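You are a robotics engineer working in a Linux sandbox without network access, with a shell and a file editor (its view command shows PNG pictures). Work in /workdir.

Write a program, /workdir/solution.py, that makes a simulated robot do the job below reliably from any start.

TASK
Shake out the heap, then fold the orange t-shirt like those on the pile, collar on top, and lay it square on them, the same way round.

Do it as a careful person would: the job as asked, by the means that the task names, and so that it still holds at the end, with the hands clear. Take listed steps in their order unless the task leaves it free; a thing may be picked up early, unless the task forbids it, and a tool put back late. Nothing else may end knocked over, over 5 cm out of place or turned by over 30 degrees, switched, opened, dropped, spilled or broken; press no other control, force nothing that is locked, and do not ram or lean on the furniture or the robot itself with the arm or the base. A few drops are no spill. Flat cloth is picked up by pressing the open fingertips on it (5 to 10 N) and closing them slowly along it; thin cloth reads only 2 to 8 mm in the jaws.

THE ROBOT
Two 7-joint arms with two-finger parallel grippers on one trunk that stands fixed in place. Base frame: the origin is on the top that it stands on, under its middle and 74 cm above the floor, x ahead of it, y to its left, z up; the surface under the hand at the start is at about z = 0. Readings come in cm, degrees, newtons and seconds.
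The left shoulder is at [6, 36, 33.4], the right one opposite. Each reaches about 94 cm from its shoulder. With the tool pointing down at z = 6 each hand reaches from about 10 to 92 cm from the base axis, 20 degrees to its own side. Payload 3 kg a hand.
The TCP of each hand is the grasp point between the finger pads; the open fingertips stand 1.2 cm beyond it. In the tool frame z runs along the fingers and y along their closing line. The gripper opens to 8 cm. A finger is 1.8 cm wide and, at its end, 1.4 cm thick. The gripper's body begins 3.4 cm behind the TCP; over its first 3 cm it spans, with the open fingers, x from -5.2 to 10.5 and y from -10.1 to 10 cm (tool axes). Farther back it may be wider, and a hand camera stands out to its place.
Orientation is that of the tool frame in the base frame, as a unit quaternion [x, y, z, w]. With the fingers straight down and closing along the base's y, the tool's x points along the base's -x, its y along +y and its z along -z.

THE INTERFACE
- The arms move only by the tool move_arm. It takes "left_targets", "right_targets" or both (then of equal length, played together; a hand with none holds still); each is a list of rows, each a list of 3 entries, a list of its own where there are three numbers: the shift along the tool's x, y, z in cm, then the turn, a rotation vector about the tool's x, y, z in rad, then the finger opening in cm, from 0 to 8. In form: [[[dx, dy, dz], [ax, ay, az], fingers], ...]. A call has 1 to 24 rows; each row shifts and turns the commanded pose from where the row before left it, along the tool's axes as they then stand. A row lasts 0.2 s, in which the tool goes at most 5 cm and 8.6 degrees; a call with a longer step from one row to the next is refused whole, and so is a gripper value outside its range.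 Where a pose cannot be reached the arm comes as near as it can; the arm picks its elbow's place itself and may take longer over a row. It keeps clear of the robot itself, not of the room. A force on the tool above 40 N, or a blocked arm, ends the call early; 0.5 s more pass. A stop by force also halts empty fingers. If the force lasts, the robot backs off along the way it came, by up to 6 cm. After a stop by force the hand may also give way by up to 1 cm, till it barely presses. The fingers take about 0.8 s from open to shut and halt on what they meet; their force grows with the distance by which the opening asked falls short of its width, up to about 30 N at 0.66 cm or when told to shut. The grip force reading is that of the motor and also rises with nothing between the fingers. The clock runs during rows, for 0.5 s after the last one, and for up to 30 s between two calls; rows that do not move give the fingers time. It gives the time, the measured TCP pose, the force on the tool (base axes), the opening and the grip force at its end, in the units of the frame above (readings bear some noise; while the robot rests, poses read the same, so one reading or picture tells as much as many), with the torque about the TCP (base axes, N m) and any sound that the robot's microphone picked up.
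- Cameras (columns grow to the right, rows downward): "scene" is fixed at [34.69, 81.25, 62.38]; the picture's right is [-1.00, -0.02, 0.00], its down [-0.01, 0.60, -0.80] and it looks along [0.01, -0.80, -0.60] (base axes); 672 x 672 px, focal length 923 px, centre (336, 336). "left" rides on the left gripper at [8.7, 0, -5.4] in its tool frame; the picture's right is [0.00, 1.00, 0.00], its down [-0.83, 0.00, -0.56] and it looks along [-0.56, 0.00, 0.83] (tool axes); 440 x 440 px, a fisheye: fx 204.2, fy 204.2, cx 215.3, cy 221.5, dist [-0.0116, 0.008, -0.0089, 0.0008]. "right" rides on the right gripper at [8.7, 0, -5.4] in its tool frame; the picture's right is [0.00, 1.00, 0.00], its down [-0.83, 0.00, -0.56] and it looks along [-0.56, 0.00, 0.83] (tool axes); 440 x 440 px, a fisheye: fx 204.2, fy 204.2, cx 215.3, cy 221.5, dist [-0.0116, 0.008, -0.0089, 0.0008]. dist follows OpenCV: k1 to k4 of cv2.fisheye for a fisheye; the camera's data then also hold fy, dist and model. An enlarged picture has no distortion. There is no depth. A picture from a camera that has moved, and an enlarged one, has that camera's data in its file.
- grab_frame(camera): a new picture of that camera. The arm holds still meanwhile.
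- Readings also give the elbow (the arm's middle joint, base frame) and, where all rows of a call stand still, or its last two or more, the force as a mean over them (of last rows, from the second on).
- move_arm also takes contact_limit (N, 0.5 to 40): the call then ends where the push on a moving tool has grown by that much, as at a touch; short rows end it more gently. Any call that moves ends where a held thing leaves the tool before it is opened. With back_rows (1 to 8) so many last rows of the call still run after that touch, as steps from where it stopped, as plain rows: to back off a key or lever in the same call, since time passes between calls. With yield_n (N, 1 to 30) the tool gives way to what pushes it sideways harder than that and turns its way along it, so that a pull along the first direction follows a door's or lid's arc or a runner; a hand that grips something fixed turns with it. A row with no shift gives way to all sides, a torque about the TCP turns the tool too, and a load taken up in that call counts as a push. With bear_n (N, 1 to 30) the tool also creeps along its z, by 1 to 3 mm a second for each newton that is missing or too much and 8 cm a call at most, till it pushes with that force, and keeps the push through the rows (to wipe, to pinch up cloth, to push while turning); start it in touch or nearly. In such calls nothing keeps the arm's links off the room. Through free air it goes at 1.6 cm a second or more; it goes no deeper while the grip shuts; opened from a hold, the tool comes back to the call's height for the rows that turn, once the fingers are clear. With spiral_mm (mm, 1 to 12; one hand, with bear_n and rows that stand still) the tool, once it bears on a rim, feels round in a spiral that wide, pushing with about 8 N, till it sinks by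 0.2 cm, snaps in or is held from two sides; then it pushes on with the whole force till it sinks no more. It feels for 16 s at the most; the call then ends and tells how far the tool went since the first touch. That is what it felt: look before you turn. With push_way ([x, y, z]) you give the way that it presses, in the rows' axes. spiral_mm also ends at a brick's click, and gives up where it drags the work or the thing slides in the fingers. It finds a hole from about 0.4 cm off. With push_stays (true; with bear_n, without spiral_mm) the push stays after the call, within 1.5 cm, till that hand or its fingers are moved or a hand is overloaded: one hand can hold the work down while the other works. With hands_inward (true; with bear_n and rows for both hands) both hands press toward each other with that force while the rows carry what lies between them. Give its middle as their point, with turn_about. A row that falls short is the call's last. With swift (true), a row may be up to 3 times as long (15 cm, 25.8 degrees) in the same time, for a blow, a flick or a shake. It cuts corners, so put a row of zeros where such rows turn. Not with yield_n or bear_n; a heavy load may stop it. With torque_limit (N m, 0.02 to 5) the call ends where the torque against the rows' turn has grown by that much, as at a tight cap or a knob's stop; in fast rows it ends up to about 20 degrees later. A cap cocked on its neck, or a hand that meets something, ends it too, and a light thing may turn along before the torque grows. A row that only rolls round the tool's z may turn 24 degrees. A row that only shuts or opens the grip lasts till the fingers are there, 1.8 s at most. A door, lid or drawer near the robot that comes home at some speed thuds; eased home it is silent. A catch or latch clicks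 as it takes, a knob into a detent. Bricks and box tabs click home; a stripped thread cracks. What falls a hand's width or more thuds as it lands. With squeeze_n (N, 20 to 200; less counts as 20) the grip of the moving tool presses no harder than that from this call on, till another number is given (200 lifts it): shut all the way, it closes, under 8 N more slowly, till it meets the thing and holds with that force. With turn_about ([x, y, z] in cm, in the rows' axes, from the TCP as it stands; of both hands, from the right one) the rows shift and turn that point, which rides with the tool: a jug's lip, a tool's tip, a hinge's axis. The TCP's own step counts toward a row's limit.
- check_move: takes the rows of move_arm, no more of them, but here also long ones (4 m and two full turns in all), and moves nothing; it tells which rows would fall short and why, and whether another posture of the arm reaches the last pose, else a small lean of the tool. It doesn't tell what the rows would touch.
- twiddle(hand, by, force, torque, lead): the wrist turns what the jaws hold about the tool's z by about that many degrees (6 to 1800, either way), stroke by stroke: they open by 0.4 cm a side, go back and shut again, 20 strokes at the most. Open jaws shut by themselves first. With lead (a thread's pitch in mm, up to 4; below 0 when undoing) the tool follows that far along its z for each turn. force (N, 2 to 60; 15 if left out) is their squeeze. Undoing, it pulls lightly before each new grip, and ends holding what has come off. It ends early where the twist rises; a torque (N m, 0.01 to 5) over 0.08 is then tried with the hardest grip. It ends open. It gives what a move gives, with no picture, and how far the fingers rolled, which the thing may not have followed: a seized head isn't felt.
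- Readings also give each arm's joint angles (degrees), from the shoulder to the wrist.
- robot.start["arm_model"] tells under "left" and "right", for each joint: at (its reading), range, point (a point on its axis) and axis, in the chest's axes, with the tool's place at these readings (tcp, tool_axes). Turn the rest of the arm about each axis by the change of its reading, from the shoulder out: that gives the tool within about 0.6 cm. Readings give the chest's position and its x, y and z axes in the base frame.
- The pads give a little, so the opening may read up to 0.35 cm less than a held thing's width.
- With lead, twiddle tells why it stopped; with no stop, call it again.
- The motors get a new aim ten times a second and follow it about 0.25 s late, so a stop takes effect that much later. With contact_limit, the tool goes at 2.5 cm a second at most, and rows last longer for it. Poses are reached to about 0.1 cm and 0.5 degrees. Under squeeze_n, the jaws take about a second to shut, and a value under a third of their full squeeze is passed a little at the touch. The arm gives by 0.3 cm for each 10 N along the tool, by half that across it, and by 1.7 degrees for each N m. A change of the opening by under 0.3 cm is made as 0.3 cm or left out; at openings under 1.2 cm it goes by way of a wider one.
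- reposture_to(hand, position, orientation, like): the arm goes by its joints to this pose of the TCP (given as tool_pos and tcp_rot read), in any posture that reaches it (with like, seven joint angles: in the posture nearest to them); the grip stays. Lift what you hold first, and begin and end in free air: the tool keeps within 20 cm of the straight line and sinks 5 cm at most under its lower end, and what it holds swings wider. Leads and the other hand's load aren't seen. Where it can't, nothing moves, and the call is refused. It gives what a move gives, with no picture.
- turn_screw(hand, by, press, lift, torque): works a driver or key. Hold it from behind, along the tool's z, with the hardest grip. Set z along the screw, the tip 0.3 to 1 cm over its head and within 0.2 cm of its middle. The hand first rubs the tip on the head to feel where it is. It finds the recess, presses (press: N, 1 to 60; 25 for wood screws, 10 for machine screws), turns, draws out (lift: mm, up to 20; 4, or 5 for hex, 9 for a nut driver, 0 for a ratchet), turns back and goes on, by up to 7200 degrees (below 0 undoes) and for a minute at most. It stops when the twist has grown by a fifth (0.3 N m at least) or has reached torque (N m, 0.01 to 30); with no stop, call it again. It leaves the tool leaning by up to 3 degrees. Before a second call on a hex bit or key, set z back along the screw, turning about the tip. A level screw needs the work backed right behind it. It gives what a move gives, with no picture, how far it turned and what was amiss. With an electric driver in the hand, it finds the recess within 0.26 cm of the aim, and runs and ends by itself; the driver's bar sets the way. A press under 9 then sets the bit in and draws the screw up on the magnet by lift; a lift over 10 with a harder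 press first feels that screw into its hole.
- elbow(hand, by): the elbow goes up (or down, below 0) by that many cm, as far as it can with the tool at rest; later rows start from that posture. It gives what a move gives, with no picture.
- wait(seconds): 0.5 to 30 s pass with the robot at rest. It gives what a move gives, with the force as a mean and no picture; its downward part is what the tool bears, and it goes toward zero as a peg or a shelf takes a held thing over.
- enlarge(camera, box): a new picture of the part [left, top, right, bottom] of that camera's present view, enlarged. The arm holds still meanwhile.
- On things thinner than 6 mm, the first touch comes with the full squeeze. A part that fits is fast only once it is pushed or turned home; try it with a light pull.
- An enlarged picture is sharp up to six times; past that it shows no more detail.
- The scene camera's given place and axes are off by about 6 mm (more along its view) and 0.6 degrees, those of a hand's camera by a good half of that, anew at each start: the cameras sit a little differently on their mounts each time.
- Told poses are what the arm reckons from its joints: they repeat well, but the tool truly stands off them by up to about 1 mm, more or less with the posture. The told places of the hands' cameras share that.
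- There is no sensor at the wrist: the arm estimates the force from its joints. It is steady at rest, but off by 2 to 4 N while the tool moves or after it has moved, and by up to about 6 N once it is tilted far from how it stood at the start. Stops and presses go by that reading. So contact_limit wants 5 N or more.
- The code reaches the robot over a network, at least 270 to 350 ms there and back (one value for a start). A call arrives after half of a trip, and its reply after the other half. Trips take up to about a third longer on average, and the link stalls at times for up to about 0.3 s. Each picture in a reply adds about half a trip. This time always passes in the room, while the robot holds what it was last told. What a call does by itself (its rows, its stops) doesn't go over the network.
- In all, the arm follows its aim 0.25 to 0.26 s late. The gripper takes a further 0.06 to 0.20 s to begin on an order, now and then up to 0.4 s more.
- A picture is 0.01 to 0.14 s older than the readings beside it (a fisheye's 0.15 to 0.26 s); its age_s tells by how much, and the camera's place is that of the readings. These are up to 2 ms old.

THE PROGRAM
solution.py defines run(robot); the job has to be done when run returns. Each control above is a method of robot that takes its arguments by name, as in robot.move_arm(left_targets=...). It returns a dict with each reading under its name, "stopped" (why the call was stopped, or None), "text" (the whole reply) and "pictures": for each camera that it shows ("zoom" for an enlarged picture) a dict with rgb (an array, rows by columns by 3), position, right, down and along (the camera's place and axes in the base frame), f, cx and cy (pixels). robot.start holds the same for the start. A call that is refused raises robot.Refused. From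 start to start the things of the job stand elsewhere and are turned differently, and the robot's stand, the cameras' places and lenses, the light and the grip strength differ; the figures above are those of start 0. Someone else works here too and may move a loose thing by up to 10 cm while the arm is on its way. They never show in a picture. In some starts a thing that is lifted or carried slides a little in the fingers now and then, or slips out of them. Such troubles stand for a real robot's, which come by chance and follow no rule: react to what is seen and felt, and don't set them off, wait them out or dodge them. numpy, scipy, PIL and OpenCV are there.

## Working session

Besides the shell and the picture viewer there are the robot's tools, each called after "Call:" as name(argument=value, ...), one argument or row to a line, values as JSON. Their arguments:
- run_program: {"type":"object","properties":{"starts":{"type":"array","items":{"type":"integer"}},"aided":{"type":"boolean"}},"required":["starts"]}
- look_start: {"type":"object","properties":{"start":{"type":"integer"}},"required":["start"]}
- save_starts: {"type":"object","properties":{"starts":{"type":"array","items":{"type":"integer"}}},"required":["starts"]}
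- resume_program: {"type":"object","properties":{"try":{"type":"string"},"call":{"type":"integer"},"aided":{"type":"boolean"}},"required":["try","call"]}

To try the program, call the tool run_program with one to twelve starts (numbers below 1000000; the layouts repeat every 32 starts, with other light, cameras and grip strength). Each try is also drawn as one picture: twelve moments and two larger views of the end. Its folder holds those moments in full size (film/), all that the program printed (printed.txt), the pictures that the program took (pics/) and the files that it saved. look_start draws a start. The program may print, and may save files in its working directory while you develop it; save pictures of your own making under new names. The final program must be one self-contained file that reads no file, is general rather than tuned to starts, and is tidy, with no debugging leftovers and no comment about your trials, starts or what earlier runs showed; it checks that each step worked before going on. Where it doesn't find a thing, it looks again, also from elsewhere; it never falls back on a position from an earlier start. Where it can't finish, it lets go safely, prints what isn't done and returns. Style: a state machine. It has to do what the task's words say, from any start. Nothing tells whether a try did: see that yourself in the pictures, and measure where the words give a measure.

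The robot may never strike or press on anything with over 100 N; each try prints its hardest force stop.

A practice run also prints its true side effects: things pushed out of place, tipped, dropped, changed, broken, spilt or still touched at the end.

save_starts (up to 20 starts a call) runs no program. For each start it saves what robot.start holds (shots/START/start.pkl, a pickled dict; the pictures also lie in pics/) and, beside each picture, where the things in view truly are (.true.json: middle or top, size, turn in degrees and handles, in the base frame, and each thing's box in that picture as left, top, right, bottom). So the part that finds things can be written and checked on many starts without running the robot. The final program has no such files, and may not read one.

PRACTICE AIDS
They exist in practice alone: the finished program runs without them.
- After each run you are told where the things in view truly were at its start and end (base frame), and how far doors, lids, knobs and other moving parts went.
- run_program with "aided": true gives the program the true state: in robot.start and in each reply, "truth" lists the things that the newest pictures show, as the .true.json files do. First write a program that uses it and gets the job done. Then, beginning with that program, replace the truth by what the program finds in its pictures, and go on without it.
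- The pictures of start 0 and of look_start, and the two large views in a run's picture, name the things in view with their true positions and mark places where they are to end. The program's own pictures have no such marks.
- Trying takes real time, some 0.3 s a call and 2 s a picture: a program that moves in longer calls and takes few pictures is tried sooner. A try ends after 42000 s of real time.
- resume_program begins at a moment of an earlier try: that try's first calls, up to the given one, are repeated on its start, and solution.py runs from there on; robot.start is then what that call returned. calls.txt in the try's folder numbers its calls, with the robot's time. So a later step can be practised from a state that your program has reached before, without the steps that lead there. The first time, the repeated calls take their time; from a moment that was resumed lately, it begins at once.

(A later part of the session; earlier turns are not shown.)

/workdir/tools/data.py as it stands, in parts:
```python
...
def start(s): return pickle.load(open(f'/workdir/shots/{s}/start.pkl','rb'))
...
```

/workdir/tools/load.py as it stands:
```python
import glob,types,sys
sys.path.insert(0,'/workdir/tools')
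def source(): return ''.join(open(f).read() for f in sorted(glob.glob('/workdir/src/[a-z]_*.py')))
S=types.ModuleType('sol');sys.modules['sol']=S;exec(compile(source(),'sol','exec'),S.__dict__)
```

```bash
cd /workdir; sed -n '23,27p' runs/025_start368/log.txt | cut -c1-190; sed -E 's/F\([^)]*\) //g' runs/025_start363/log.txt | sed -n '22,48p' | cut -c1-165; echo; sed -E 's/F\([^)]*\) //g' runs/025_start382/log.txt | tail -16 | cut -c1-165;  echo; sed -E 's/F\([^)]*\) //g' runs/025_start362/log.txt | tail -14 | cut -c1-165; cat runs/025_start381/notes.txt | tail -22; python3 - <<'E'
import pickle,numpy as np
M=pickle.load(open('/workdir/shots/0/start.pkl','rb'))['arm_model']
for h in M: print(h,M[h]['range'],np.round(M[h]['axis'],2).tolist(),M[h]['at'])
E
```

```text
32 shake_open move_arm t=82.2 n=8 L(33.5,13.0,1.6) g0.42 F(-1.7,0.7,20.9) J(8,22,25,153,-24,20) R(61.2,-17.3,1.8) g0.41 F(-0.1,0.0,8.2) J(57,44,-34,120,-28,19)  
33 shake_open move_arm t=86.4 n=16 L(36.0,25.8,49.9) g0.42 F(-0.3,-0.2,-1.0) J(15,-43,2,133,1,90) R(35.8,-16.5,49.7) g0.39 F(0.3,0.9,-0.5) J(50,-37,-12,128,-7,88)  
34 shake_open move_arm t=88.8 n=8 L(36.0,25.9,50.0) g0.42 F(-0.3,0.8,-0.9) J(15,-43,2,132,2,90) R(36.1,-16.4,49.9) g0.39 F(0.8,0.2,-0.7) J(51,-37,-13,128,-8,88)  
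35 shake_open move_arm t=92.5 n=14 L(57.7,25.6,7.0) g0.42 F(-0.8,0.5,-0.8) J(22,24,-10,133,-36,21) R(57.7,-16.6,6.9) g0.39 F(-0.1,-0.6,-0.3) J(54,30,-30,129,2,20)  
36 shake_open move_arm t=94.9 n=8 L(56.2,23.3,15.6) g3.03 F(0.0,0.6,-0.5) J(23,10,-6,136,-31,32) R(56.2,-15.1,15.7) g2.98 F(1.0,-0.2,-0.7) J(62,16,-37,132,-7,31)  
31 turn_over move_arm t=79.7 n=13 L(27.7,7.8,25.5) g5.75 J(35,-27,16,157,14,54) R(28.8,-20.8,25.5) g5.75 J(13,-39,22,162,11,69)  
32 turn_over move_arm t=82.9 n=12 L(20.7,15.7,13.1) g3.46 J(43,-12,15,165,-3,54) R(21.5,-12.7,13.1) g3.46 J(16,-13,39,163,23,51)  
33 turn_over move_arm t=86.1 n=8 L(19.9,14.5,2.7) g3.46 J(48,13,16,163,-62,37) R(22.9,-13.6,2.7) g3.46 J(8,17,30,162,68,32)  
34 turn_over move_arm t=89.5 n=13 L(21.5,14.2,1.9) g0.27 J(47,16,14,161,-64,37) R(23.2,-11.8,1.9) g0.32 J(10,20,31,159,69,30)  
35 turn_over move_arm t=94.0 n=14 L(27.1,13.1,52.6) g0.27 J(42,-43,3,128,2,94) R(27.1,-13.5,52.5) g0.32 J(16,-47,18,128,14,97)  
36 turn_over move_arm t=97.1 n=8 L(27.0,13.4,52.5) g0.27 J(42,-43,3,129,2,94) R(26.9,-13.3,52.5) g0.32 J(16,-47,19,128,14,97)  
37 turn_over move_arm t=98.6 n=3 L(26.9,13.3,48.4) g0.27 J(42,-45,3,136,2,89) R(27.1,-13.3,48.5) g0.32 J(16,-49,20,135,14,92)  
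38 turn_over move_arm t=104.2 n=20 L(38.1,13.2,2.7) g0.27 J(22,20,12,147,-39,27) R(38.0,-13.2,2.6) g0.32 J(-74,-40,126,146,50,32)  
39 turn_over move_arm t=107.4 n=8 L(38.0,10.8,11.4) g2.97 J(-14,10,53,147,-31,41) R(38.1,-10.9,11.4) g3.05 J(-55,-35,103,146,36,43)  
40 inspect_sides elbow t=109.9 n=0 L(38.1,10.8,11.4) g2.97 J(-14,10,53,147,-31,41) R(38.1,-10.8,11.3) g3.05 J(-113,-6,154,148,-14,37)  
41 inspect_sides move_arm t=113.5 n=13 L(37.6,5.5,25.5) g5.45 J(-18,-21,60,141,26,57) R(36.9,-19.9,25.5) g5.56 J(-113,31,139,154,-17,61)  
42 inspect_sides move_arm t=116.7 n=12 L(37.3,0.1,38.0) g7.97 J(-31,-30,66,120,32,84) R(35.9,-29.0,38.0) g7.99 J(-118,52,142,145,-23,89)  
43 inspect_sides elbow t=118.3 n=0 L(37.3,0.1,37.9) g7.97 J(-8,-16,49,121,19,78) R(35.9,-28.9,37.9) g7.99 J(-118,52,142,145,-23,89)  
44 inspect_sides elbow t=120.0 n=0 L(37.2,0.1,38.0) g7.97 J(-8,-16,49,121,19,78) R(36.0,-28.9,38.0) g7.99 J(-148,41,164,146,-7,83)  
47 turn_over move_arm t=127.8 n=21 L(39.1,6.9,25.6) g5.75 J(-3,-17,44,144,15,49) R(40.3,-22.2,25.5) g5.91 J(-104,44,128,158,-53,59)  
48 turn_over move_arm t=132.7 n=20 L(41.1,13.8,13.2) g3.67 J(-9,1,41,154,-2,26) R(44.6,-15.3,13.0) g3.51 J(-88,-9,122,150,-79,30)  
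49 turn_over move_arm t=135.2 n=10 L(41.1,13.8,3.7) g3.67 J(-3,22,27,149,-41,15) R(42.4,-16.4,5.5) g3.51 J(-110,-19,147,156,-164,43)  [('right hand out of reach, app
50 turn_over move_arm t=138.6 n=13 L(40.1,12.5,1.9) g0.24 J(3,25,22,147,-45,13) R(41.5,-15.3,5.7) g0.0 J(-108,-19,147,156,-161,43)  
51 recover move_arm t=139.6 n=1 L(40.1,12.5,2.9) g0.24 J(1,23,24,148,-43,14) R(41.5,-15.3,6.7) g0.0 J(-107,-16,146,156,-161,42)  
52 recover move_arm t=142.4 n=8 L(40.1,12.5,11.9) g2.94 J(-18,4,51,154,-8,24) R(34.6,-17.4,12.0) g3.0 J(-100,11,134,172,-152,43)  
53 inspect_sides move_arm t=148.6 n=23 L(37.5,6.0,23.6) g5.24 J(-13,-13,54,141,20,56) R(35.2,-23.4,23.6) g5.21 J(-121,35,140,159,-20,60)  
54 inspect_sides move_arm t=154.0 n=23 L(34.0,-2.7,38.0) g7.94 J(-13,-21,58,121,24,79) R(36.1,-31.6,37.9) g7.78 J(-128,50,146,145,-21,88)  
55 inspect_sides elbow t=155.5 n=0 L(34.0,-2.7,38.0) g7.94 J(4,-14,44,122,17,77) R(36.1,-31.5,37.9) g7.78 J(-128,50,146,145,-21,88)  
56 inspect_sides elbow t=157.0 n=0 L(34.0,-2.7,38.0) g7.94 J(4,-14,44,122,17,77) R(36.1,-31.6,38.0) g7.78 J(-152,42,163,146,-8,84)  
59 turn_over move_arm t=165.4 n=21 L(37.5,5.2,25.4) g5.67 J(5,-15,39,144,13,49) R(40.3,-23.5,25.4) g5.86 J(-104,47,126,158,-54,61)  
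60 turn_over move_arm t=170.7 n=20 L(41.0,13.2,12.7) g3.67 J(-1,2,33,153,-3,25) R(44.5,-15.3,12.9) g3.4 J(-83,-10,118,150,-77,28)  
61 turn_over move_arm t=173.1 n=10 L(41.1,13.1,4.6) g3.67 J(4,20,24,146,-28,23) R(42.5,-16.5,5.6) g3.4 J(-105,-20,143,155,-164,42)  [('right hand out of reach, appro

92 inspect_sides move_arm t=255.1 n=13 L(37.4,13.6,38.1) g8.0 J(-13,-34,39,135,24,83) R(35.8,-19.9,38.1) g7.96 J(-113,42,146,142,-15,82)  
93 inspect_sides elbow t=256.7 n=0 L(37.4,13.6,38.0) g8.0 J(8,-28,22,136,14,80) R(35.8,-19.9,38.1) g7.96 J(-113,41,146,142,-15,83)  
94 inspect_sides elbow t=258.3 n=0 L(37.4,13.7,38.0) g8.0 J(8,-28,22,136,14,80) R(35.9,-19.9,38.1) g7.96 J(-133,35,163,142,-5,80)  
97 draw_sleeves move_arm t=262.6 n=10 L(25.9,33.2,13.0) g3.48 J(-3,-9,8,164,5,65) R(25.8,-4.8,13.1) g3.48 J(-78,7,132,160,-2,28)  
98 draw_sleeves move_arm t=264.6 n=5 L(27.2,33.2,2.6) g3.48 J(-3,13,8,163,2,39) R(26.2,-4.8,2.4) g3.48 J(-82,-24,144,148,58,33)  
99 draw_sleeves move_arm t=268.1 n=13 L(26.5,31.5,2.0) g0.27 J(-2,14,10,164,4,37) R(26.1,-3.3,2.0) g0.32 J(-82,-26,144,146,59,34)  
100 draw_sleeves move_arm t=269.1 n=1 L(26.5,31.5,2.6) g0.27 J(-2,13,10,164,4,38) R(26.0,-3.3,2.6) g0.32 J(-79,-26,142,147,59,34)  
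101 draw_sleeves move_arm t=271.4 n=7 L(25.9,34.0,2.6) g0.27 J(-4,12,7,166,1,37) R(25.8,-6.1,2.7) g0.32 J(-79,-23,140,150,60,33)  
102 draw_sleeves move_arm t=274.1 n=8 L(31.1,34.0,10.1) g3.06 J(-4,0,7,159,2,56) R(28.1,-6.1,11.4) g3.02 J(-69,-2,120,154,24,36)  
103 inspect_sides move_arm t=277.0 n=9 L(35.4,14.0,38.0) g8.0 J(10,-31,21,138,15,80) R(36.1,-19.9,38.0) g8.0 J(-102,47,138,141,-22,86)  
104 inspect_sides elbow t=278.8 n=0 L(35.4,14.0,38.0) g8.0 J(10,-31,20,138,15,80) R(36.1,-19.9,38.0) g8.0 J(-131,35,161,142,-6,80)  
107 fold_side move_arm t=285.1 n=14 L(36.1,60.5,38.2) g8.0 J(-5,-28,-26,135,-17,80) R(26.3,33.3,13.0) g3.48 J(-82,-53,141,80,52,66)  
108 fold_side elbow t=286.5 n=0 L(36.1,60.5,38.2) g8.0 J(-5,-28,-26,135,-17,80) R(26.3,33.4,13.0) g3.48 J(-90,-49,153,81,42,62)  
109 fold_side move_arm t=288.4 n=5 L(36.1,60.5,38.2) g8.0 J(-5,-28,-26,135,-17,80) R(27.0,33.4,2.5) g3.48 J(-87,-69,141,66,59,73)  
110 fold_side move_arm t=291.8 n=13 L(36.1,60.5,38.2) g8.0 J(-5,-28,-26,135,-17,80) R(26.5,31.9,1.8) g0.53 J(-85,-67,141,72,60,71)  
111 fold_side move_arm t=293.9 n=8 L(36.1,60.5,38.2) g8.0 J(-5,-28,-26,135,-17,80) R(26.4,29.7,5.8) g0.51 J(-87,-52,152,87,40,55)  [('right hand out of reach, approa

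55 turn_over move_arm t=155.0 n=20 L(51.9,13.5,2.5) g0.32 J(20,30,9,129,-72,33) R(52.1,-13.8,2.6) g0.32 J(12,30,14,130,-67,29)  
56 turn_over move_arm t=157.6 n=8 L(49.8,11.4,8.3) g3.02 J(19,21,14,134,-63,36) R(50.4,-12.1,8.6) g3.02 J(10,20,19,135,-57,33) stopped in row 8 (left hand): the arm 
57 recover move_arm t=158.7 n=1 L(49.8,11.4,9.2) g3.02 J(19,19,14,135,-61,37) R(50.5,-12.2,9.5) g3.02 J(10,19,20,135,-55,33)  
58 recover move_arm t=160.7 n=8 L(49.2,10.8,10.8) g3.02 J(19,16,16,136,-58,38) R(49.8,-11.5,11.8) g3.02 J(10,15,22,136,-50,35)  [('left hand out of reach, approached
59 inspect move_arm t=166.5 n=20 L(43.5,4.8,24.9) g5.42 J(12,0,26,130,7,58) R(43.3,-20.7,24.8) g5.42 J(-11,-15,31,145,13,59)  
60 inspect move_arm t=171.4 n=20 L(37.3,-1.9,38.0) g8.0 J(12,-9,33,119,12,76) R(35.9,-30.8,37.9) g8.0 J(-16,-43,20,146,13,85)  
63 turn_over move_arm t=178.8 n=20 L(45.4,6.4,25.5) g5.8 J(17,-4,20,135,2,48) R(44.2,-22.3,25.4) g5.6 J(-12,-21,32,151,15,49)  
64 turn_over move_arm t=184.3 n=19 L(53.6,14.5,13.0) g3.51 J(18,15,12,136,-84,37) R(52.4,-13.9,12.9) g3.51 J(1,14,25,137,-49,29)  
65 turn_over move_arm t=186.6 n=7 L(52.6,14.8,3.1) g3.51 J(6,32,9,129,-101,4) R(51.9,-14.2,2.5) g3.51 J(-7,34,21,135,-60,3)  
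66 turn_over move_arm t=190.0 n=13 L(52.1,13.6,2.0) g0.17 J(6,33,10,128,-104,6) R(51.0,-12.8,1.7) g0.43 J(-2,34,17,134,-62,2)  
67 turn_over move_arm t=194.8 n=14 L(28.7,13.7,52.5) g0.17 J(19,-45,19,128,6,94) R(28.5,-12.9,52.5) g0.43 J(-9,-52,31,126,24,101)  
68 turn_over move_arm t=198.0 n=8 L(28.5,13.8,52.5) g0.17 J(19,-45,19,128,6,94) R(28.4,-13.0,52.5) g0.43 J(-9,-53,31,126,24,102)  
69 turn_over move_arm t=199.5 n=3 L(28.4,13.9,48.5) g0.17 J(20,-47,19,135,6,89) R(28.6,-12.9,48.5) g0.43 J(-8,-55,32,133,26,96)  
70 turn_over move_arm t=204.0 n=20 L(47.6,13.7,7.6) g0.17 J(-1,21,31,138,-60,37) R(49.0,-13.1,5.9) g0.43 J(-83,-46,121,134,54,35)  [('left hand out of reach, approac
       [ 35.7, -19.9]])
   open 0.38 top 5.3 neck [30.1, 3.9, 4.4]
== shake_open call 20 t 45.7 real 694
   TROUBLE a pinch came up empty
== recover call 23 t 60.0 real 871
== inspect call 25 t 63.9 real 977
   ends ([[ 43.1,  26.3],
       [ 36.2, -20.5]])
   open 0.39 top 5.2 neck [29.7, 3.4, 4.2]
== shake_open call 28 t 68.8 real 997
   TROUBLE the hands have no room to take the shirt there
== recover call 28 t 68.8 real 997
== inspect call 28 t 68.8 real 997
   ends ([[ 43. ,  26.3],
       [ 36. , -20.5]])
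   open 0.39 top 5.2 neck [29.7, 3.4, 4.2]
== shake_open call 30 t 68.8 real 1003
   TROUBLE the hands have no room to take the shirt there
== recover call 30 t 68.8 real 1004
== inspect call 30 t 68.8 real 1004
   open 0.39 top 5.2 neck [29.7, 3.4, 4.2]
== shake_open call 32 t 68.8 real 1009
left [[-164.0, 164.0], [-99.0, 99.0], [-164.0, 164.0], [6.0, 174.0], [-164.0, 164.0], [-33.0, 179.0], [-209.0, 119.0]] [[0.0, 0.0, -1.0], [0.17, 0.99, 0.0], [0.82, -0.14, -0.55], [-0.06, 0.94, -0.33], [-0.94, 0.06, 0.35], [0.07, 1.0, 0.0], [-0.0, -0.0, 1.0]] [9.64, -56.63, -22.99, 165.94, -20.4, 69.69, 3.81]
right [[-164.0, 164.0], [-99.0, 99.0], [-164.0, 164.0], [6.0, 174.0], [-164.0, 164.0], [-33.0, 179.0], [-209.0, 119.0]] [[0.0, 0.0, 1.0], [0.03, 1.0, 0.0], [0.46, -0.02, 0.89], [-0.7, 0.61, 0.37], [0.47, 0.79, -0.4], [-0.86, 0.51, 0.0], [0.0, -0.0, -1.0]] [-1.99, 27.52, 54.13, 98.66, -24.13, 66.35, 59.06]
```

```bash
cd /workdir; for s in 352 359 366 368 374; do echo == $s; grep -E "packet Box|excess|spread|== (stack|check)" runs/025_start$s/notes.txt | tail -8 | cut -c1-200; grep -E " (fold_hem|stack) " runs/025_start$s/log.txt | sed -E 's/[FJ]\([^)]*\) //g' | cut -c1-120 | tail -11; done; python3 tools/final.py 025 021 020 s=11 per=5
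```

```text
== 352
   spread Spread(top=([21.8, -0.2]), down=([1., 0.]), length=36.54, collar_shows=True)
   spread Spread(top=([21.8, -0.1]), down=([ 1., -0.]), length=36.84, collar_shows=True)
   packet Box(centre=([34.1, -0.3]), forward=([-1., -0.]), length=(24.96), width=(14.85))
   excess 1.0 off [ 7.2 34.6] turn -191.6 pile 21.5 17.5
== stack call 92 t 248.2 real 3567
== check call 98 t 272.5 real 3924
   packet Box(centre=([ 38.1, -32.1]), forward=([0.9, 0.5]), length=(29.27), width=(13.50))
   excess 2.6 off [4.7 2.7] turn 17.9 pile 21.5 17.5
83 fold_hem move_arm t=230.2 n=11 L(55.0,7.3,13.0) g3.5 R(53.6,-7.7,12.9) g3.5  
84 fold_hem move_arm t=232.1 n=5 L(55.2,7.5,3.0) g3.5 R(54.1,-8.8,3.5) g3.5  
85 fold_hem move_arm t=235.7 n=13 L(54.5,6.7,1.6) g0.43 R(54.5,-7.3,2.2) g0.43  
86 fold_hem move_arm t=239.5 n=14 L(39.7,6.8,4.2) g0.43 R(39.7,-7.2,4.2) g0.41  
87 fold_hem move_arm t=242.0 n=8 L(42.0,9.2,12.5) g2.52 R(42.7,-11.0,11.8) g2.52  
93 stack move_arm t=255.3 n=17 L(45.1,6.4,12.8) g5.9 R(45.1,-6.8,13.1) g5.9  
94 stack move_arm t=257.2 n=5 L(45.5,6.7,3.7) g5.9 R(45.5,-7.5,3.6) g5.9  
95 stack move_arm t=260.7 n=13 L(42.6,6.5,2.6) g0.41 R(42.6,-7.0,2.0) g0.24  
96 stack move_arm t=265.6 n=19 L(48.4,-25.6,31.6) g0.36 R(51.3,-39.1,31.7) g0.24  
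97 stack move_arm t=269.4 n=14 L(25.5,-30.4,7.4) g0.36 R(28.3,-43.8,7.4) g0.24  
98 stack move_arm t=272.5 n=8 L(27.1,-28.0,15.9) g3.46 R(32.0,-46.8,15.1) g3.53  
== 359
   spread Spread(top=([17.9, -4.9]), down=([1. , 0.2]), length=41.16, collar_shows=True)
   spread Spread(top=([17.9, -4.8]), down=([1. , 0.1]), length=42.30, collar_shows=True)
   packet Box(centre=([29.1, -3.6]), forward=([-1. , -0.2]), length=(22.92), width=(16.67))
   excess 0.7 off [-18.3  29.9] turn -159.1 pile 21.5 17.5
== stack call 86 t 224.4 real 3039
== check call 92 t 249.9 real 3574
   packet Box(centre=([ 43.4, -35.9]), forward=([ 1. , -0.1]), length=(24.00), width=(16.53))
   excess 1.5 off [ 0.4 -0.1] turn 2.0 pile 21.5 17.5
77 fold_hem move_arm t=206.1 n=12 L(52.2,7.4,12.9) g3.5 R(55.6,-6.2,13.0) g3.48  
78 fold_hem move_arm t=208.0 n=5 L(52.4,8.2,3.5) g3.5 R(55.4,-7.7,3.7) g3.48  
79 fold_hem move_arm t=211.4 n=13 L(53.1,7.0,2.0) g0.24 R(54.8,-5.7,2.0) g0.24  
80 fold_hem move_arm t=215.4 n=15 L(31.0,3.8,4.2) g0.24 R(33.0,-9.1,4.1) g0.24  
81 fold_hem move_arm t=218.0 n=8 L(34.0,6.1,12.4) g2.54 R(35.9,-13.7,11.4) g2.44  
87 stack move_arm t=231.4 n=19 L(37.2,5.1,12.9) g5.9 R(40.2,-8.0,12.9) g6.16  
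88 stack move_arm t=233.7 n=5 L(37.6,5.5,3.7) g5.9 R(40.7,-8.3,3.6) g6.16  
89 stack move_arm t=237.1 n=13 L(34.8,4.8,2.7) g0.84 R(37.8,-8.6,2.0) g0.8  
90 stack move_arm t=242.7 n=22 L(57.2,-30.7,29.4) g0.76 R(55.2,-44.6,29.6) g0.76  
91 stack move_arm t=246.8 n=15 L(36.8,-27.7,7.5) g0.78 R(34.8,-41.6,7.4) g0.76  
92 stack move_arm t=249.9 n=8 L(36.7,-26.1,16.2) g3.48 R(32.5,-45.4,15.1) g3.46  
== 366
   spread Spread(top=([24.8,  6.3]), down=([1. , 0.1]), length=34.98, collar_shows=True)
   spread Spread(top=([25. ,  5.9]), down=([1. , 0.2]), length=35.33, collar_shows=True)
   packet Box(centre=([36.9,  7.9]), forward=([-1. , -0.1]), length=(23.62), width=(15.23))
   excess 0.9 off [-22.2  30.7] turn -144.8 pile 21.3 17.3
== stack call 90 t 241.0 real 3459
== check call 96 t 268.2 real 3905
   packet Box(centre=([ 42.2, -34. ]), forward=([ 0.7, -0.7]), length=(26.01), width=(12.99))
   excess 3.0 off [ 3.3 -2.9] turn -13.2 pile 21.3 17.3
81 fold_hem move_arm t=220.9 n=23 L(55.2,18.2,13.2) g3.5 R(58.9,4.7,13.1) g3.5  
82 fold_hem move_arm t=223.1 n=6 L(55.5,19.2,3.3) g3.5 R(58.6,4.2,3.1) g3.5  
83 fold_hem move_arm t=226.5 n=13 L(56.0,17.9,2.1) g0.61 R(58.1,5.2,2.1) g0.27  
84 fold_hem move_arm t=230.3 n=14 L(41.2,15.1,4.2) g0.49 R(43.1,2.3,4.1) g0.27  
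85 fold_hem move_arm t=232.9 n=8 L(43.5,18.2,12.2) g2.47 R(43.9,1.6,13.0) g2.47  
91 stack move_arm t=248.7 n=17 L(46.5,15.4,13.0) g5.97 R(47.6,2.2,13.0) g5.97  
92 stack move_arm t=251.3 n=8 L(46.9,15.8,3.6) g5.97 R(48.5,0.5,3.9) g5.97  
93 stack move_arm t=254.8 n=13 L(44.0,15.3,2.1) g0.34 R(45.2,1.8,2.1) g0.68  
94 stack move_arm t=260.6 n=23 L(57.0,-31.3,30.3) g0.34 R(50.5,-43.1,30.4) g0.65  
95 stack move_arm t=264.2 n=13 L(38.1,-20.2,7.4) g0.34 R(31.1,-32.1,7.5) g0.65  
96 stack move_arm t=268.2 n=8 L(38.0,-18.6,16.3) g3.53 R(34.1,-35.7,15.0) g3.5  
== 368
   spread Spread(top=([21.6,  4.4]), down=([ 1., -0.]), length=40.96, collar_shows=True)
   spread Spread(top=([21.7,  4.2]), down=([ 1., -0.]), length=41.36, collar_shows=True)
   packet Box(centre=([33.3,  4.1]), forward=([-1. , -0.1]), length=(21.88), width=(16.67))
   excess 1.1 off [-27.3  13.1] turn -136.7 pile 21.4 17.1
== stack call 96 t 238.9 real 3185
== check call 102 t 263.1 real 3685
   packet Box(centre=([ 46.6, -23. ]), forward=([ 0.8, -0.6]), length=(21.60), width=(16.93))
   excess 0.5 off [-0.1  0.1] turn 3.0 pile 21.4 17.1
84 fold_hem move_arm t=214.8 n=12 L(61.0,10.1,13.0) g3.47 R(59.2,-3.0,13.0) g3.47  
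85 fold_hem move_arm t=216.8 n=6 L(60.4,11.3,3.5) g3.47 R(59.2,-3.4,3.0) g3.47  
86 fold_hem move_arm t=220.2 n=13 L(60.1,9.8,2.3) g0.26 R(60.1,-2.5,1.8) g0.31  
87 fold_hem move_arm t=224.1 n=15 L(32.8,10.2,4.1) g0.2 R(32.7,-2.2,4.3) g0.31  
88 fold_hem move_arm t=226.5 n=8 L(35.8,12.4,12.2) g2.5 R(34.9,-7.4,11.3) g2.5  
97 stack move_arm t=246.2 n=17 L(42.0,11.5,12.9) g5.9 R(43.0,-1.8,13.1) g5.9  
98 stack move_arm t=248.0 n=5 L(42.4,11.7,3.5) g5.9 R(43.6,-2.1,3.7) g5.9  
99 stack move_arm t=251.4 n=13 L(39.5,11.4,2.1) g0.82 R(40.7,-2.2,2.2) g0.48  
100 stack move_arm t=257.1 n=22 L(60.8,-25.4,28.4) g0.71 R(52.2,-36.6,28.4) g0.44  
101 stack move_arm t=260.5 n=13 L(45.2,-13.1,7.5) g0.71 R(36.5,-24.1,7.6) g0.44  
102 stack move_arm t=263.1 n=8 L(46.0,-11.5,16.2) g3.52 R(38.0,-24.9,16.3) g3.55  
== 374
   spread Spread(top=([23.5, -5.5]), down=([1. , 0.1]), length=38.39, collar_shows=True)
   spread Spread(top=([23.5, -5.6]), down=([1. , 0.1]), length=38.55, collar_shows=True)
   packet Box(centre=([34.6, -4.1]), forward=([-1. , -0.2]), length=(24.45), width=(16.02))
   excess 0.8 off [-15.3  38. ] turn -178.5 pile 21.2 17.2
== stack call 93 t 232.2 real 3197
== check call 99 t 258.1 real 3706
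   packet Box(centre=([ 56.8, -39.9]), forward=([1. , 0.1]), length=(21.75), width=(16.29))
   excess 0.9 off [ 1.1 -0.8] turn -2.3 pile 21.2 17.2
83 fold_hem move_arm t=209.6 n=13 L(59.0,4.7,13.1) g3.51 R(59.0,-8.5,12.9) g3.51  
84 fold_hem move_arm t=211.4 n=5 L(59.1,5.2,3.2) g3.51 R(59.8,-9.5,3.3) g3.51  
85 fold_hem move_arm t=214.9 n=13 L(58.4,4.2,2.5) g0.23 R(59.8,-7.9,2.0) g0.23  
86 fold_hem move_arm t=218.6 n=14 L(36.8,2.2,4.2) g0.23 R(38.2,-10.3,4.2) g0.23  
87 fold_hem move_arm t=221.7 n=8 L(38.4,3.0,13.0) g2.54 R(41.2,-13.4,12.1) g2.5  
94 stack move_arm t=239.4 n=19 L(43.8,4.3,13.0) g5.89 R(46.2,-8.8,13.0) g5.93  
95 stack move_arm t=241.3 n=5 L(44.3,4.6,3.6) g5.89 R(47.0,-10.1,3.8) g5.93  
96 stack move_arm t=244.8 n=13 L(41.5,4.0,2.6) g0.82 R(43.8,-9.4,2.1) g0.7  
97 stack move_arm t=250.5 n=23 L(65.1,-30.9,31.0) g0.74 R(67.3,-44.4,31.0) g0.66  
98 stack move_arm t=255.5 n=15 L(47.5,-33.5,7.6) g0.74 R(49.6,-47.0,7.5) g0.66  
99 stack move_arm t=258.1 n=8 L(46.7,-30.4,15.9) g3.55 R(48.7,-45.5,16.2) g3.55  
(704, 1650, 3)
```

View /workdir/viz/a.png

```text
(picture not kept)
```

```bash
cd /workdir
grep -h -B1 reposture runs/02[0-9]_start*/log.txt | sed -E 's/F\([^)]*\) //g' | cut -c1-170 | head -40; cat tools/mock.py; cat tools/mockall.sh
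```

```text
51 inspect_sides move_arm t=124.6 n=9 L(42.5,-1.1,38.0) g8.0 Fz1.2 J(-36,-10,74,112,16,78) R(36.1,-30.1,37.9) g8.0 Fz-0.7 J(23,-40,-11,146,-4,83)  
52 inspect_sides reposture_to t=127.8 n=0 L(42.5,-1.2,38.0) g8.0 Fz-0.4 J(34,-2,9,113,8,77) R(36.1,-30.1,37.9) g8.0 Fz-0.6 J(23,-40,-11,146,-4,83)  
--
52 inspect_sides move_arm t=138.2 n=9 L(47.5,9.0,38.0) g8.0 Fz0.1 J(112,-25,-72,116,-17,80) R(36.0,-20.0,38.0) g7.95 Fz-2.1 J(4,-35,18,142,14,82)  
53 inspect_sides reposture_to t=141.1 n=0 L(47.4,9.0,38.1) g8.0 Fz2.1 J(47,-6,-16,117,4,77) R(36.0,-20.1,38.0) g7.95 Fz-2.3 J(4,-35,18,142,14,82)  
--
64 inspect_sides move_arm t=174.7 n=15 L(47.7,8.6,38.0) g7.95 Fz0.4 J(117,-27,-74,115,-19,81) R(35.9,-20.4,37.9) g8.0 Fz-2.7 J(-14,-41,32,142,22,85)  
65 inspect_sides reposture_to t=178.8 n=0 L(47.7,8.6,38.0) g7.95 Fz2.6 J(13,-5,18,116,6,78) R(35.9,-20.4,37.9) g8.0 Fz-3.1 J(-14,-41,32,142,22,85)  
--
71 inspect_sides move_arm t=207.8 n=9 L(48.0,1.4,38.1) g8.01 Fz-0.6 J(-30,6,70,107,0,78) R(35.8,-27.6,37.9) g7.95 Fz-1.1 J(-10,-42,19,146,14,84)  
72 inspect_sides reposture_to t=210.7 n=0 L(48.1,1.4,38.0) g8.01 Fz-0.1 J(20,3,18,107,5,79) R(35.8,-27.6,37.9) g7.95 Fz-1.1 J(-10,-42,19,146,14,85)  
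--
112 inspect_packet move_arm t=329.8 n=7 L(39.6,0.9,38.0) g7.98 Fz-0.5 J(-93,11,140,120,0,76) R(36.1,-28.1,37.9) g7.98 Fz-1.0 J(-6,-40,16,145,11,84)  
113 inspect_packet reposture_to t=335.6 n=0 L(39.6,0.9,38.0) g7.98 Fz-1.8 J(42,-8,2,120,7,76) R(36.1,-28.1,37.9) g7.98 Fz-1.1 J(-6,-40,16,145,11,84)  
--
17 inspect move_arm t=40.7 n=11 L(42.0,5.3,38.1) g7.97 J(-88,16,130,121,-6,77) R(36.1,-23.7,38.1) g8.0 J(21,-36,-1,144,3,81)  
18 inspect reposture_to t=45.5 n=0 L(42.0,5.3,38.1) g7.97 J(36,-10,2,121,7,77) R(36.1,-23.6,38.1) g8.0 J(21,-36,-1,144,3,81)  
--
77 inspect_sides move_arm t=229.7 n=23 L(34.1,-2.7,38.0) g7.75 J(-21,-25,63,120,29,82) R(35.9,-31.7,38.1) g7.99 J(-128,50,146,145,-21,89)  
78 inspect_sides reposture_to t=232.4 n=0 L(34.1,-2.7,38.0) g7.75 J(37,-11,13,122,11,75) R(35.9,-31.7,38.1) g7.99 J(-128,50,146,145,-21,89)  
from load import S;from data import *;from layouts import WALL
import numpy as np,cv2,sys,time
from scipy.spatial.transform import Rotation as Rot
np.set_printoptions(precision=1,suppress=True,linewidth=200)
D=survey()
LEFT={**{i:55 for i in range(32)},4:60,8:60,10:60,21:60,7:65,14:65,18:65,30:65,16:70}
HALF=[(0,.8),(3,.55),(5,0),(6,.7),(13.5,4.3),(23.5,10.5),(19.5,18.3),(15.6,17)]
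def flat(L,l=None,r=None):
    side=lambda w:[(v,u) for u,v in HALF]+[(L,15.6)] if w is None else [(v,u) for u,v in HALF[:4]]+[(2.2,w),(L,w)]
    return np.array(side(l)+[(v,-u) for v,u in side(r)[::-1]])
PULL=True
class Mock:
    class Refused(Exception): pass
    def __init__(m,s):
        m.start=start(s);m.s=s;m.r={k:v for k,v in m.start.items() if k not in('pictures','arm_model')};m.rows=0;m.calls=0;m.log=[]
        m.tc={h:S.PlanView(m.start['pictures'][h],0,(22,48,-10,50)).table_colour for h in S.HANDS}
        v=S.PlanView(D[s][1],4,(10,WALL[s]-1,LEFT[s]-132,0),m.tc['right']);m.pile=v.blobs(v.teal(),200)[0].outline
        v=S.PlanView(D[s][1],8,(10,WALL[s]-1,LEFT[s]-132,0),m.tc['right']);m.pot=v.blobs(v.orange(),50)[0].outline
        t=thing(D[s][0],'orange');t0=thing(D[0][3],'orange');v=S.PlanView(D[0][3],.6,(20,64,10,54),S.PlanView(start(0)['pictures']['left'],0,(22,48,-10,50)).table_colour)
        o=v.blobs(v.orange(),100)[0].outline-t0['centre'][:2];a=np.radians(S.bearing(np.subtract(t['neck'],t['centre']))-S.bearing(np.subtract(t0['neck'],t0['centre'])))
        m.shirt=o@np.array([[np.cos(a),np.sin(a)],[-np.sin(a),np.cos(a)]])+t['centre'][:2];m.z=.6;m.print=False
    def move_arm(m,left_targets=None,right_targets=None,**k):
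        if m.job.trail: m.trail=list(m.job.trail)
        m.calls+=1;m.rows+=len(left_targets or right_targets);r=dict(m.r);f=3 if k.get('swift') else 1
        for h,rows in(('left',left_targets),('right',right_targets)):
            if not rows: continue
            assert len(rows)<=24
            p=np.array(r[h+'_tool_pos']);R=Rot.from_quat(r[h+'_tcp_rot'])
            for d,a,g in rows:
                assert np.linalg.norm(d)<=5*f and np.degrees(np.linalg.norm(a))<=8.6*f and 0<=g<=8,(d,a,g)
                p=p+R.apply(d);R=R*Rot.from_rotvec(a)
                if g>.35 and r[h+'_finger_gap']<.35: m.rel[h]=p.copy();m.log.append((m.job.state,'rel',h,p,R))
                r[h+'_finger_gap']=max(g,.3)
            if 'bear_n' in k: m.log.append((m.job.state,'pin',h,p,R))
            r[h+'_tool_pos']=p.tolist();r[h+'_tcp_rot']=R.as_quat().tolist();r[h+'_elbow']=[0,0,99]
        r['stopped']=None;m.r=r
        if m.rel: m.script();m.rel={}
        return r
    rel={}
    def script(m):
        st=m.job.state;c=np.mean(list(m.rel.values()),0)[:2]
        if st=='hang': m.shirt=c+np.array([(0,-2),(6,15),(6,32),(0,44),(-4,36),(-7,20)])
        if st=='shake_open':
            x=m.trail[-3]['left'].place[0]+2.5;L=min(31,c[0]+4-x);m.shirt=np.array([x+L,c[1]])+np.array([(0,23),(3,22),(7,15.6),(L,15.6),(L,-15.6),(7,-15.6),(3,-22),(0,-23)])*[-1,1]
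        if st=='turn_over':
            x=m.trail[5]['left'].place[0];tip=max(x+3,c[0]-38.3);m.L=min((43.3+c[0]-tip)/2,WALL[m.s]-3.5-tip);m.o=np.array([tip,c[1]-1]);m.shirt=m.o+flat(m.L)*[1,1];m.print=False;m.w={};m.T=x
            if PULL: m.shirt[:,1]=np.clip(m.shirt[:,1],c[1]-19.,c[1]+19.)
        if st=='fold_hem': m.shirt=m.o+flat(21.5,8.4,8.4)
        if st=='draw_sleeves': m.shirt=m.o+flat(m.L)
        if st=='fold_side': m.w[m.job.side]=8.3;m.crew=getattr(m,'crew','')+' '+''.join(h[0] for h in sorted(m.rel,key=lambda h:m.rel[h][0]));m.shirt=m.o+flat(m.L,m.w.get('left'),m.w.get('right'))
        if st=='stack': m.shirt=m.pile;m.z=5.7;m.print=True
    def elbow(m,**k): return m.r
    def reposture_to(m,**k): return m.r
    def wait(m,**k): return m.r
    def render(m,h):
        cam=m.job.arms.camera(h);u,v=np.meshgrid(np.arange(440.),np.arange(440.));x=(u-cam['cx'])/cam['f'];y=(v-cam['cy'])/cam['fy'];d=np.hypot(x,y)+1e-9;th=d*(1+.0116*d*d)
        ray=(np.sin(th)*x/d)[...,None]*cam['right']+(np.sin(th)*y/d)[...,None]*cam['down']+np.cos(th)[...,None]*cam['along']
        hit=lambda z:cam['position'][:2]+ray[...,:2]*((z-cam['position'][2])/np.minimum(ray[...,2],-1e-3))[...,None]
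        P=hit(0);im=np.ones((440,440,3));im[(P[...,0]>WALL[m.s])|(P[...,1]>LEFT[m.s])|(P[...,1]<LEFT[m.s]-133)]=(1.52,1.23,1)
        for poly,z,c in((m.pile,4,(1.1,1.33,1.15)),(m.pot,8,(1.3,.65,.4)),(m.shirt,m.z,(1.9,.95,.55))):
            T=cv2.fillPoly(np.zeros((1000,2000),'u1'),[((poly+[0,100])[:,::-1]*10).round().astype('i4')],1);Q=hit(z)
            im[cv2.remap(T,((Q[...,1]+100)*10).astype('f4'),(Q[...,0]*10).astype('f4'),0)>0]=c
        if m.print: im[np.linalg.norm(hit(0)-m.shirt.mean(0),axis=-1)<2]=(2,1.8,.5)
        return dict(cam,rgb=np.clip(im*m.tc[h],0,255).astype('u1'))
    def grab_frame(m,camera): m.calls+=1;return {'pictures':{camera:m.render(camera)}}
    def enlarge(m,camera,box): m.calls+=1;return {'pictures':{'zoom':m.render(camera)}}
def go(s,verbose=False):
    m=Mock(s);t=time.process_time();m.job=job=S.Job(m);trail=[]
    for n in ('survey', 'inspect', 'hang', 'shake_open', 'turn_over', 'inspect_sides', 'draw_sleeves', 'fold_side', 'fold_hem', 'inspect_packet', 'stack', 'check', 'recover', 'give_up'):
        if not hasattr(job,n): continue
        def w(n=n,f=getattr(job,n)):
            job.state=n;trail.append(n[:6])
            if n=='recover' or len(trail)>26: raise KeyError
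            return f()
        setattr(job,n,w)
    try: job.run()
    except KeyError: pass
    print(s,'wall',WALL[s],trail[-2:],len(trail),'T %.1f top %.0f,%.0f L %.0f'%(getattr(m,'T',0),*getattr(m,'o',(0,0)),getattr(m,'L',0)),getattr(m,'crew',''),'rows',m.rows,'calls',m.calls,'cpu %.0f'%(time.process_time()-t),'|',*['%s.%s.%s(%d,%d)'%(st[-4:],k,h[0],*l) for st,k,h,p,R in m.log for z in[-R.as_matrix()[:,2]] for l in[np.round(S.unit(z[:2])*np.degrees(np.arccos(min(z[2],1))))] if np.linalg.norm(l)>22])
    if verbose:
        for st,k,h,p,R in m.log: M=R.as_matrix();print('   ',st,k,h,p,'cam dir',M[:2,0],'lean',S.unit(-M[:2,2])*np.degrees(np.arccos(min(-M[2,2],1))))
if __name__=='__main__':
    ss=[int(a) for a in sys.argv[1:]] or range(32)
    for s in ss: go(s,len(ss)==1)
cd /workdir/tools; (OMP_NUM_THREADS=1 python3 mock.py $(seq 0 15) > /tmp/m1.txt 2>&1 &  OMP_NUM_THREADS=1 python3 mock.py $(seq 16 31) > /tmp/m2.txt 2>&1; wait); cat /tmp/m1.txt /tmp/m2.txt | grep -v "^The shirt lies" | cut -c1-${1:-330}
```

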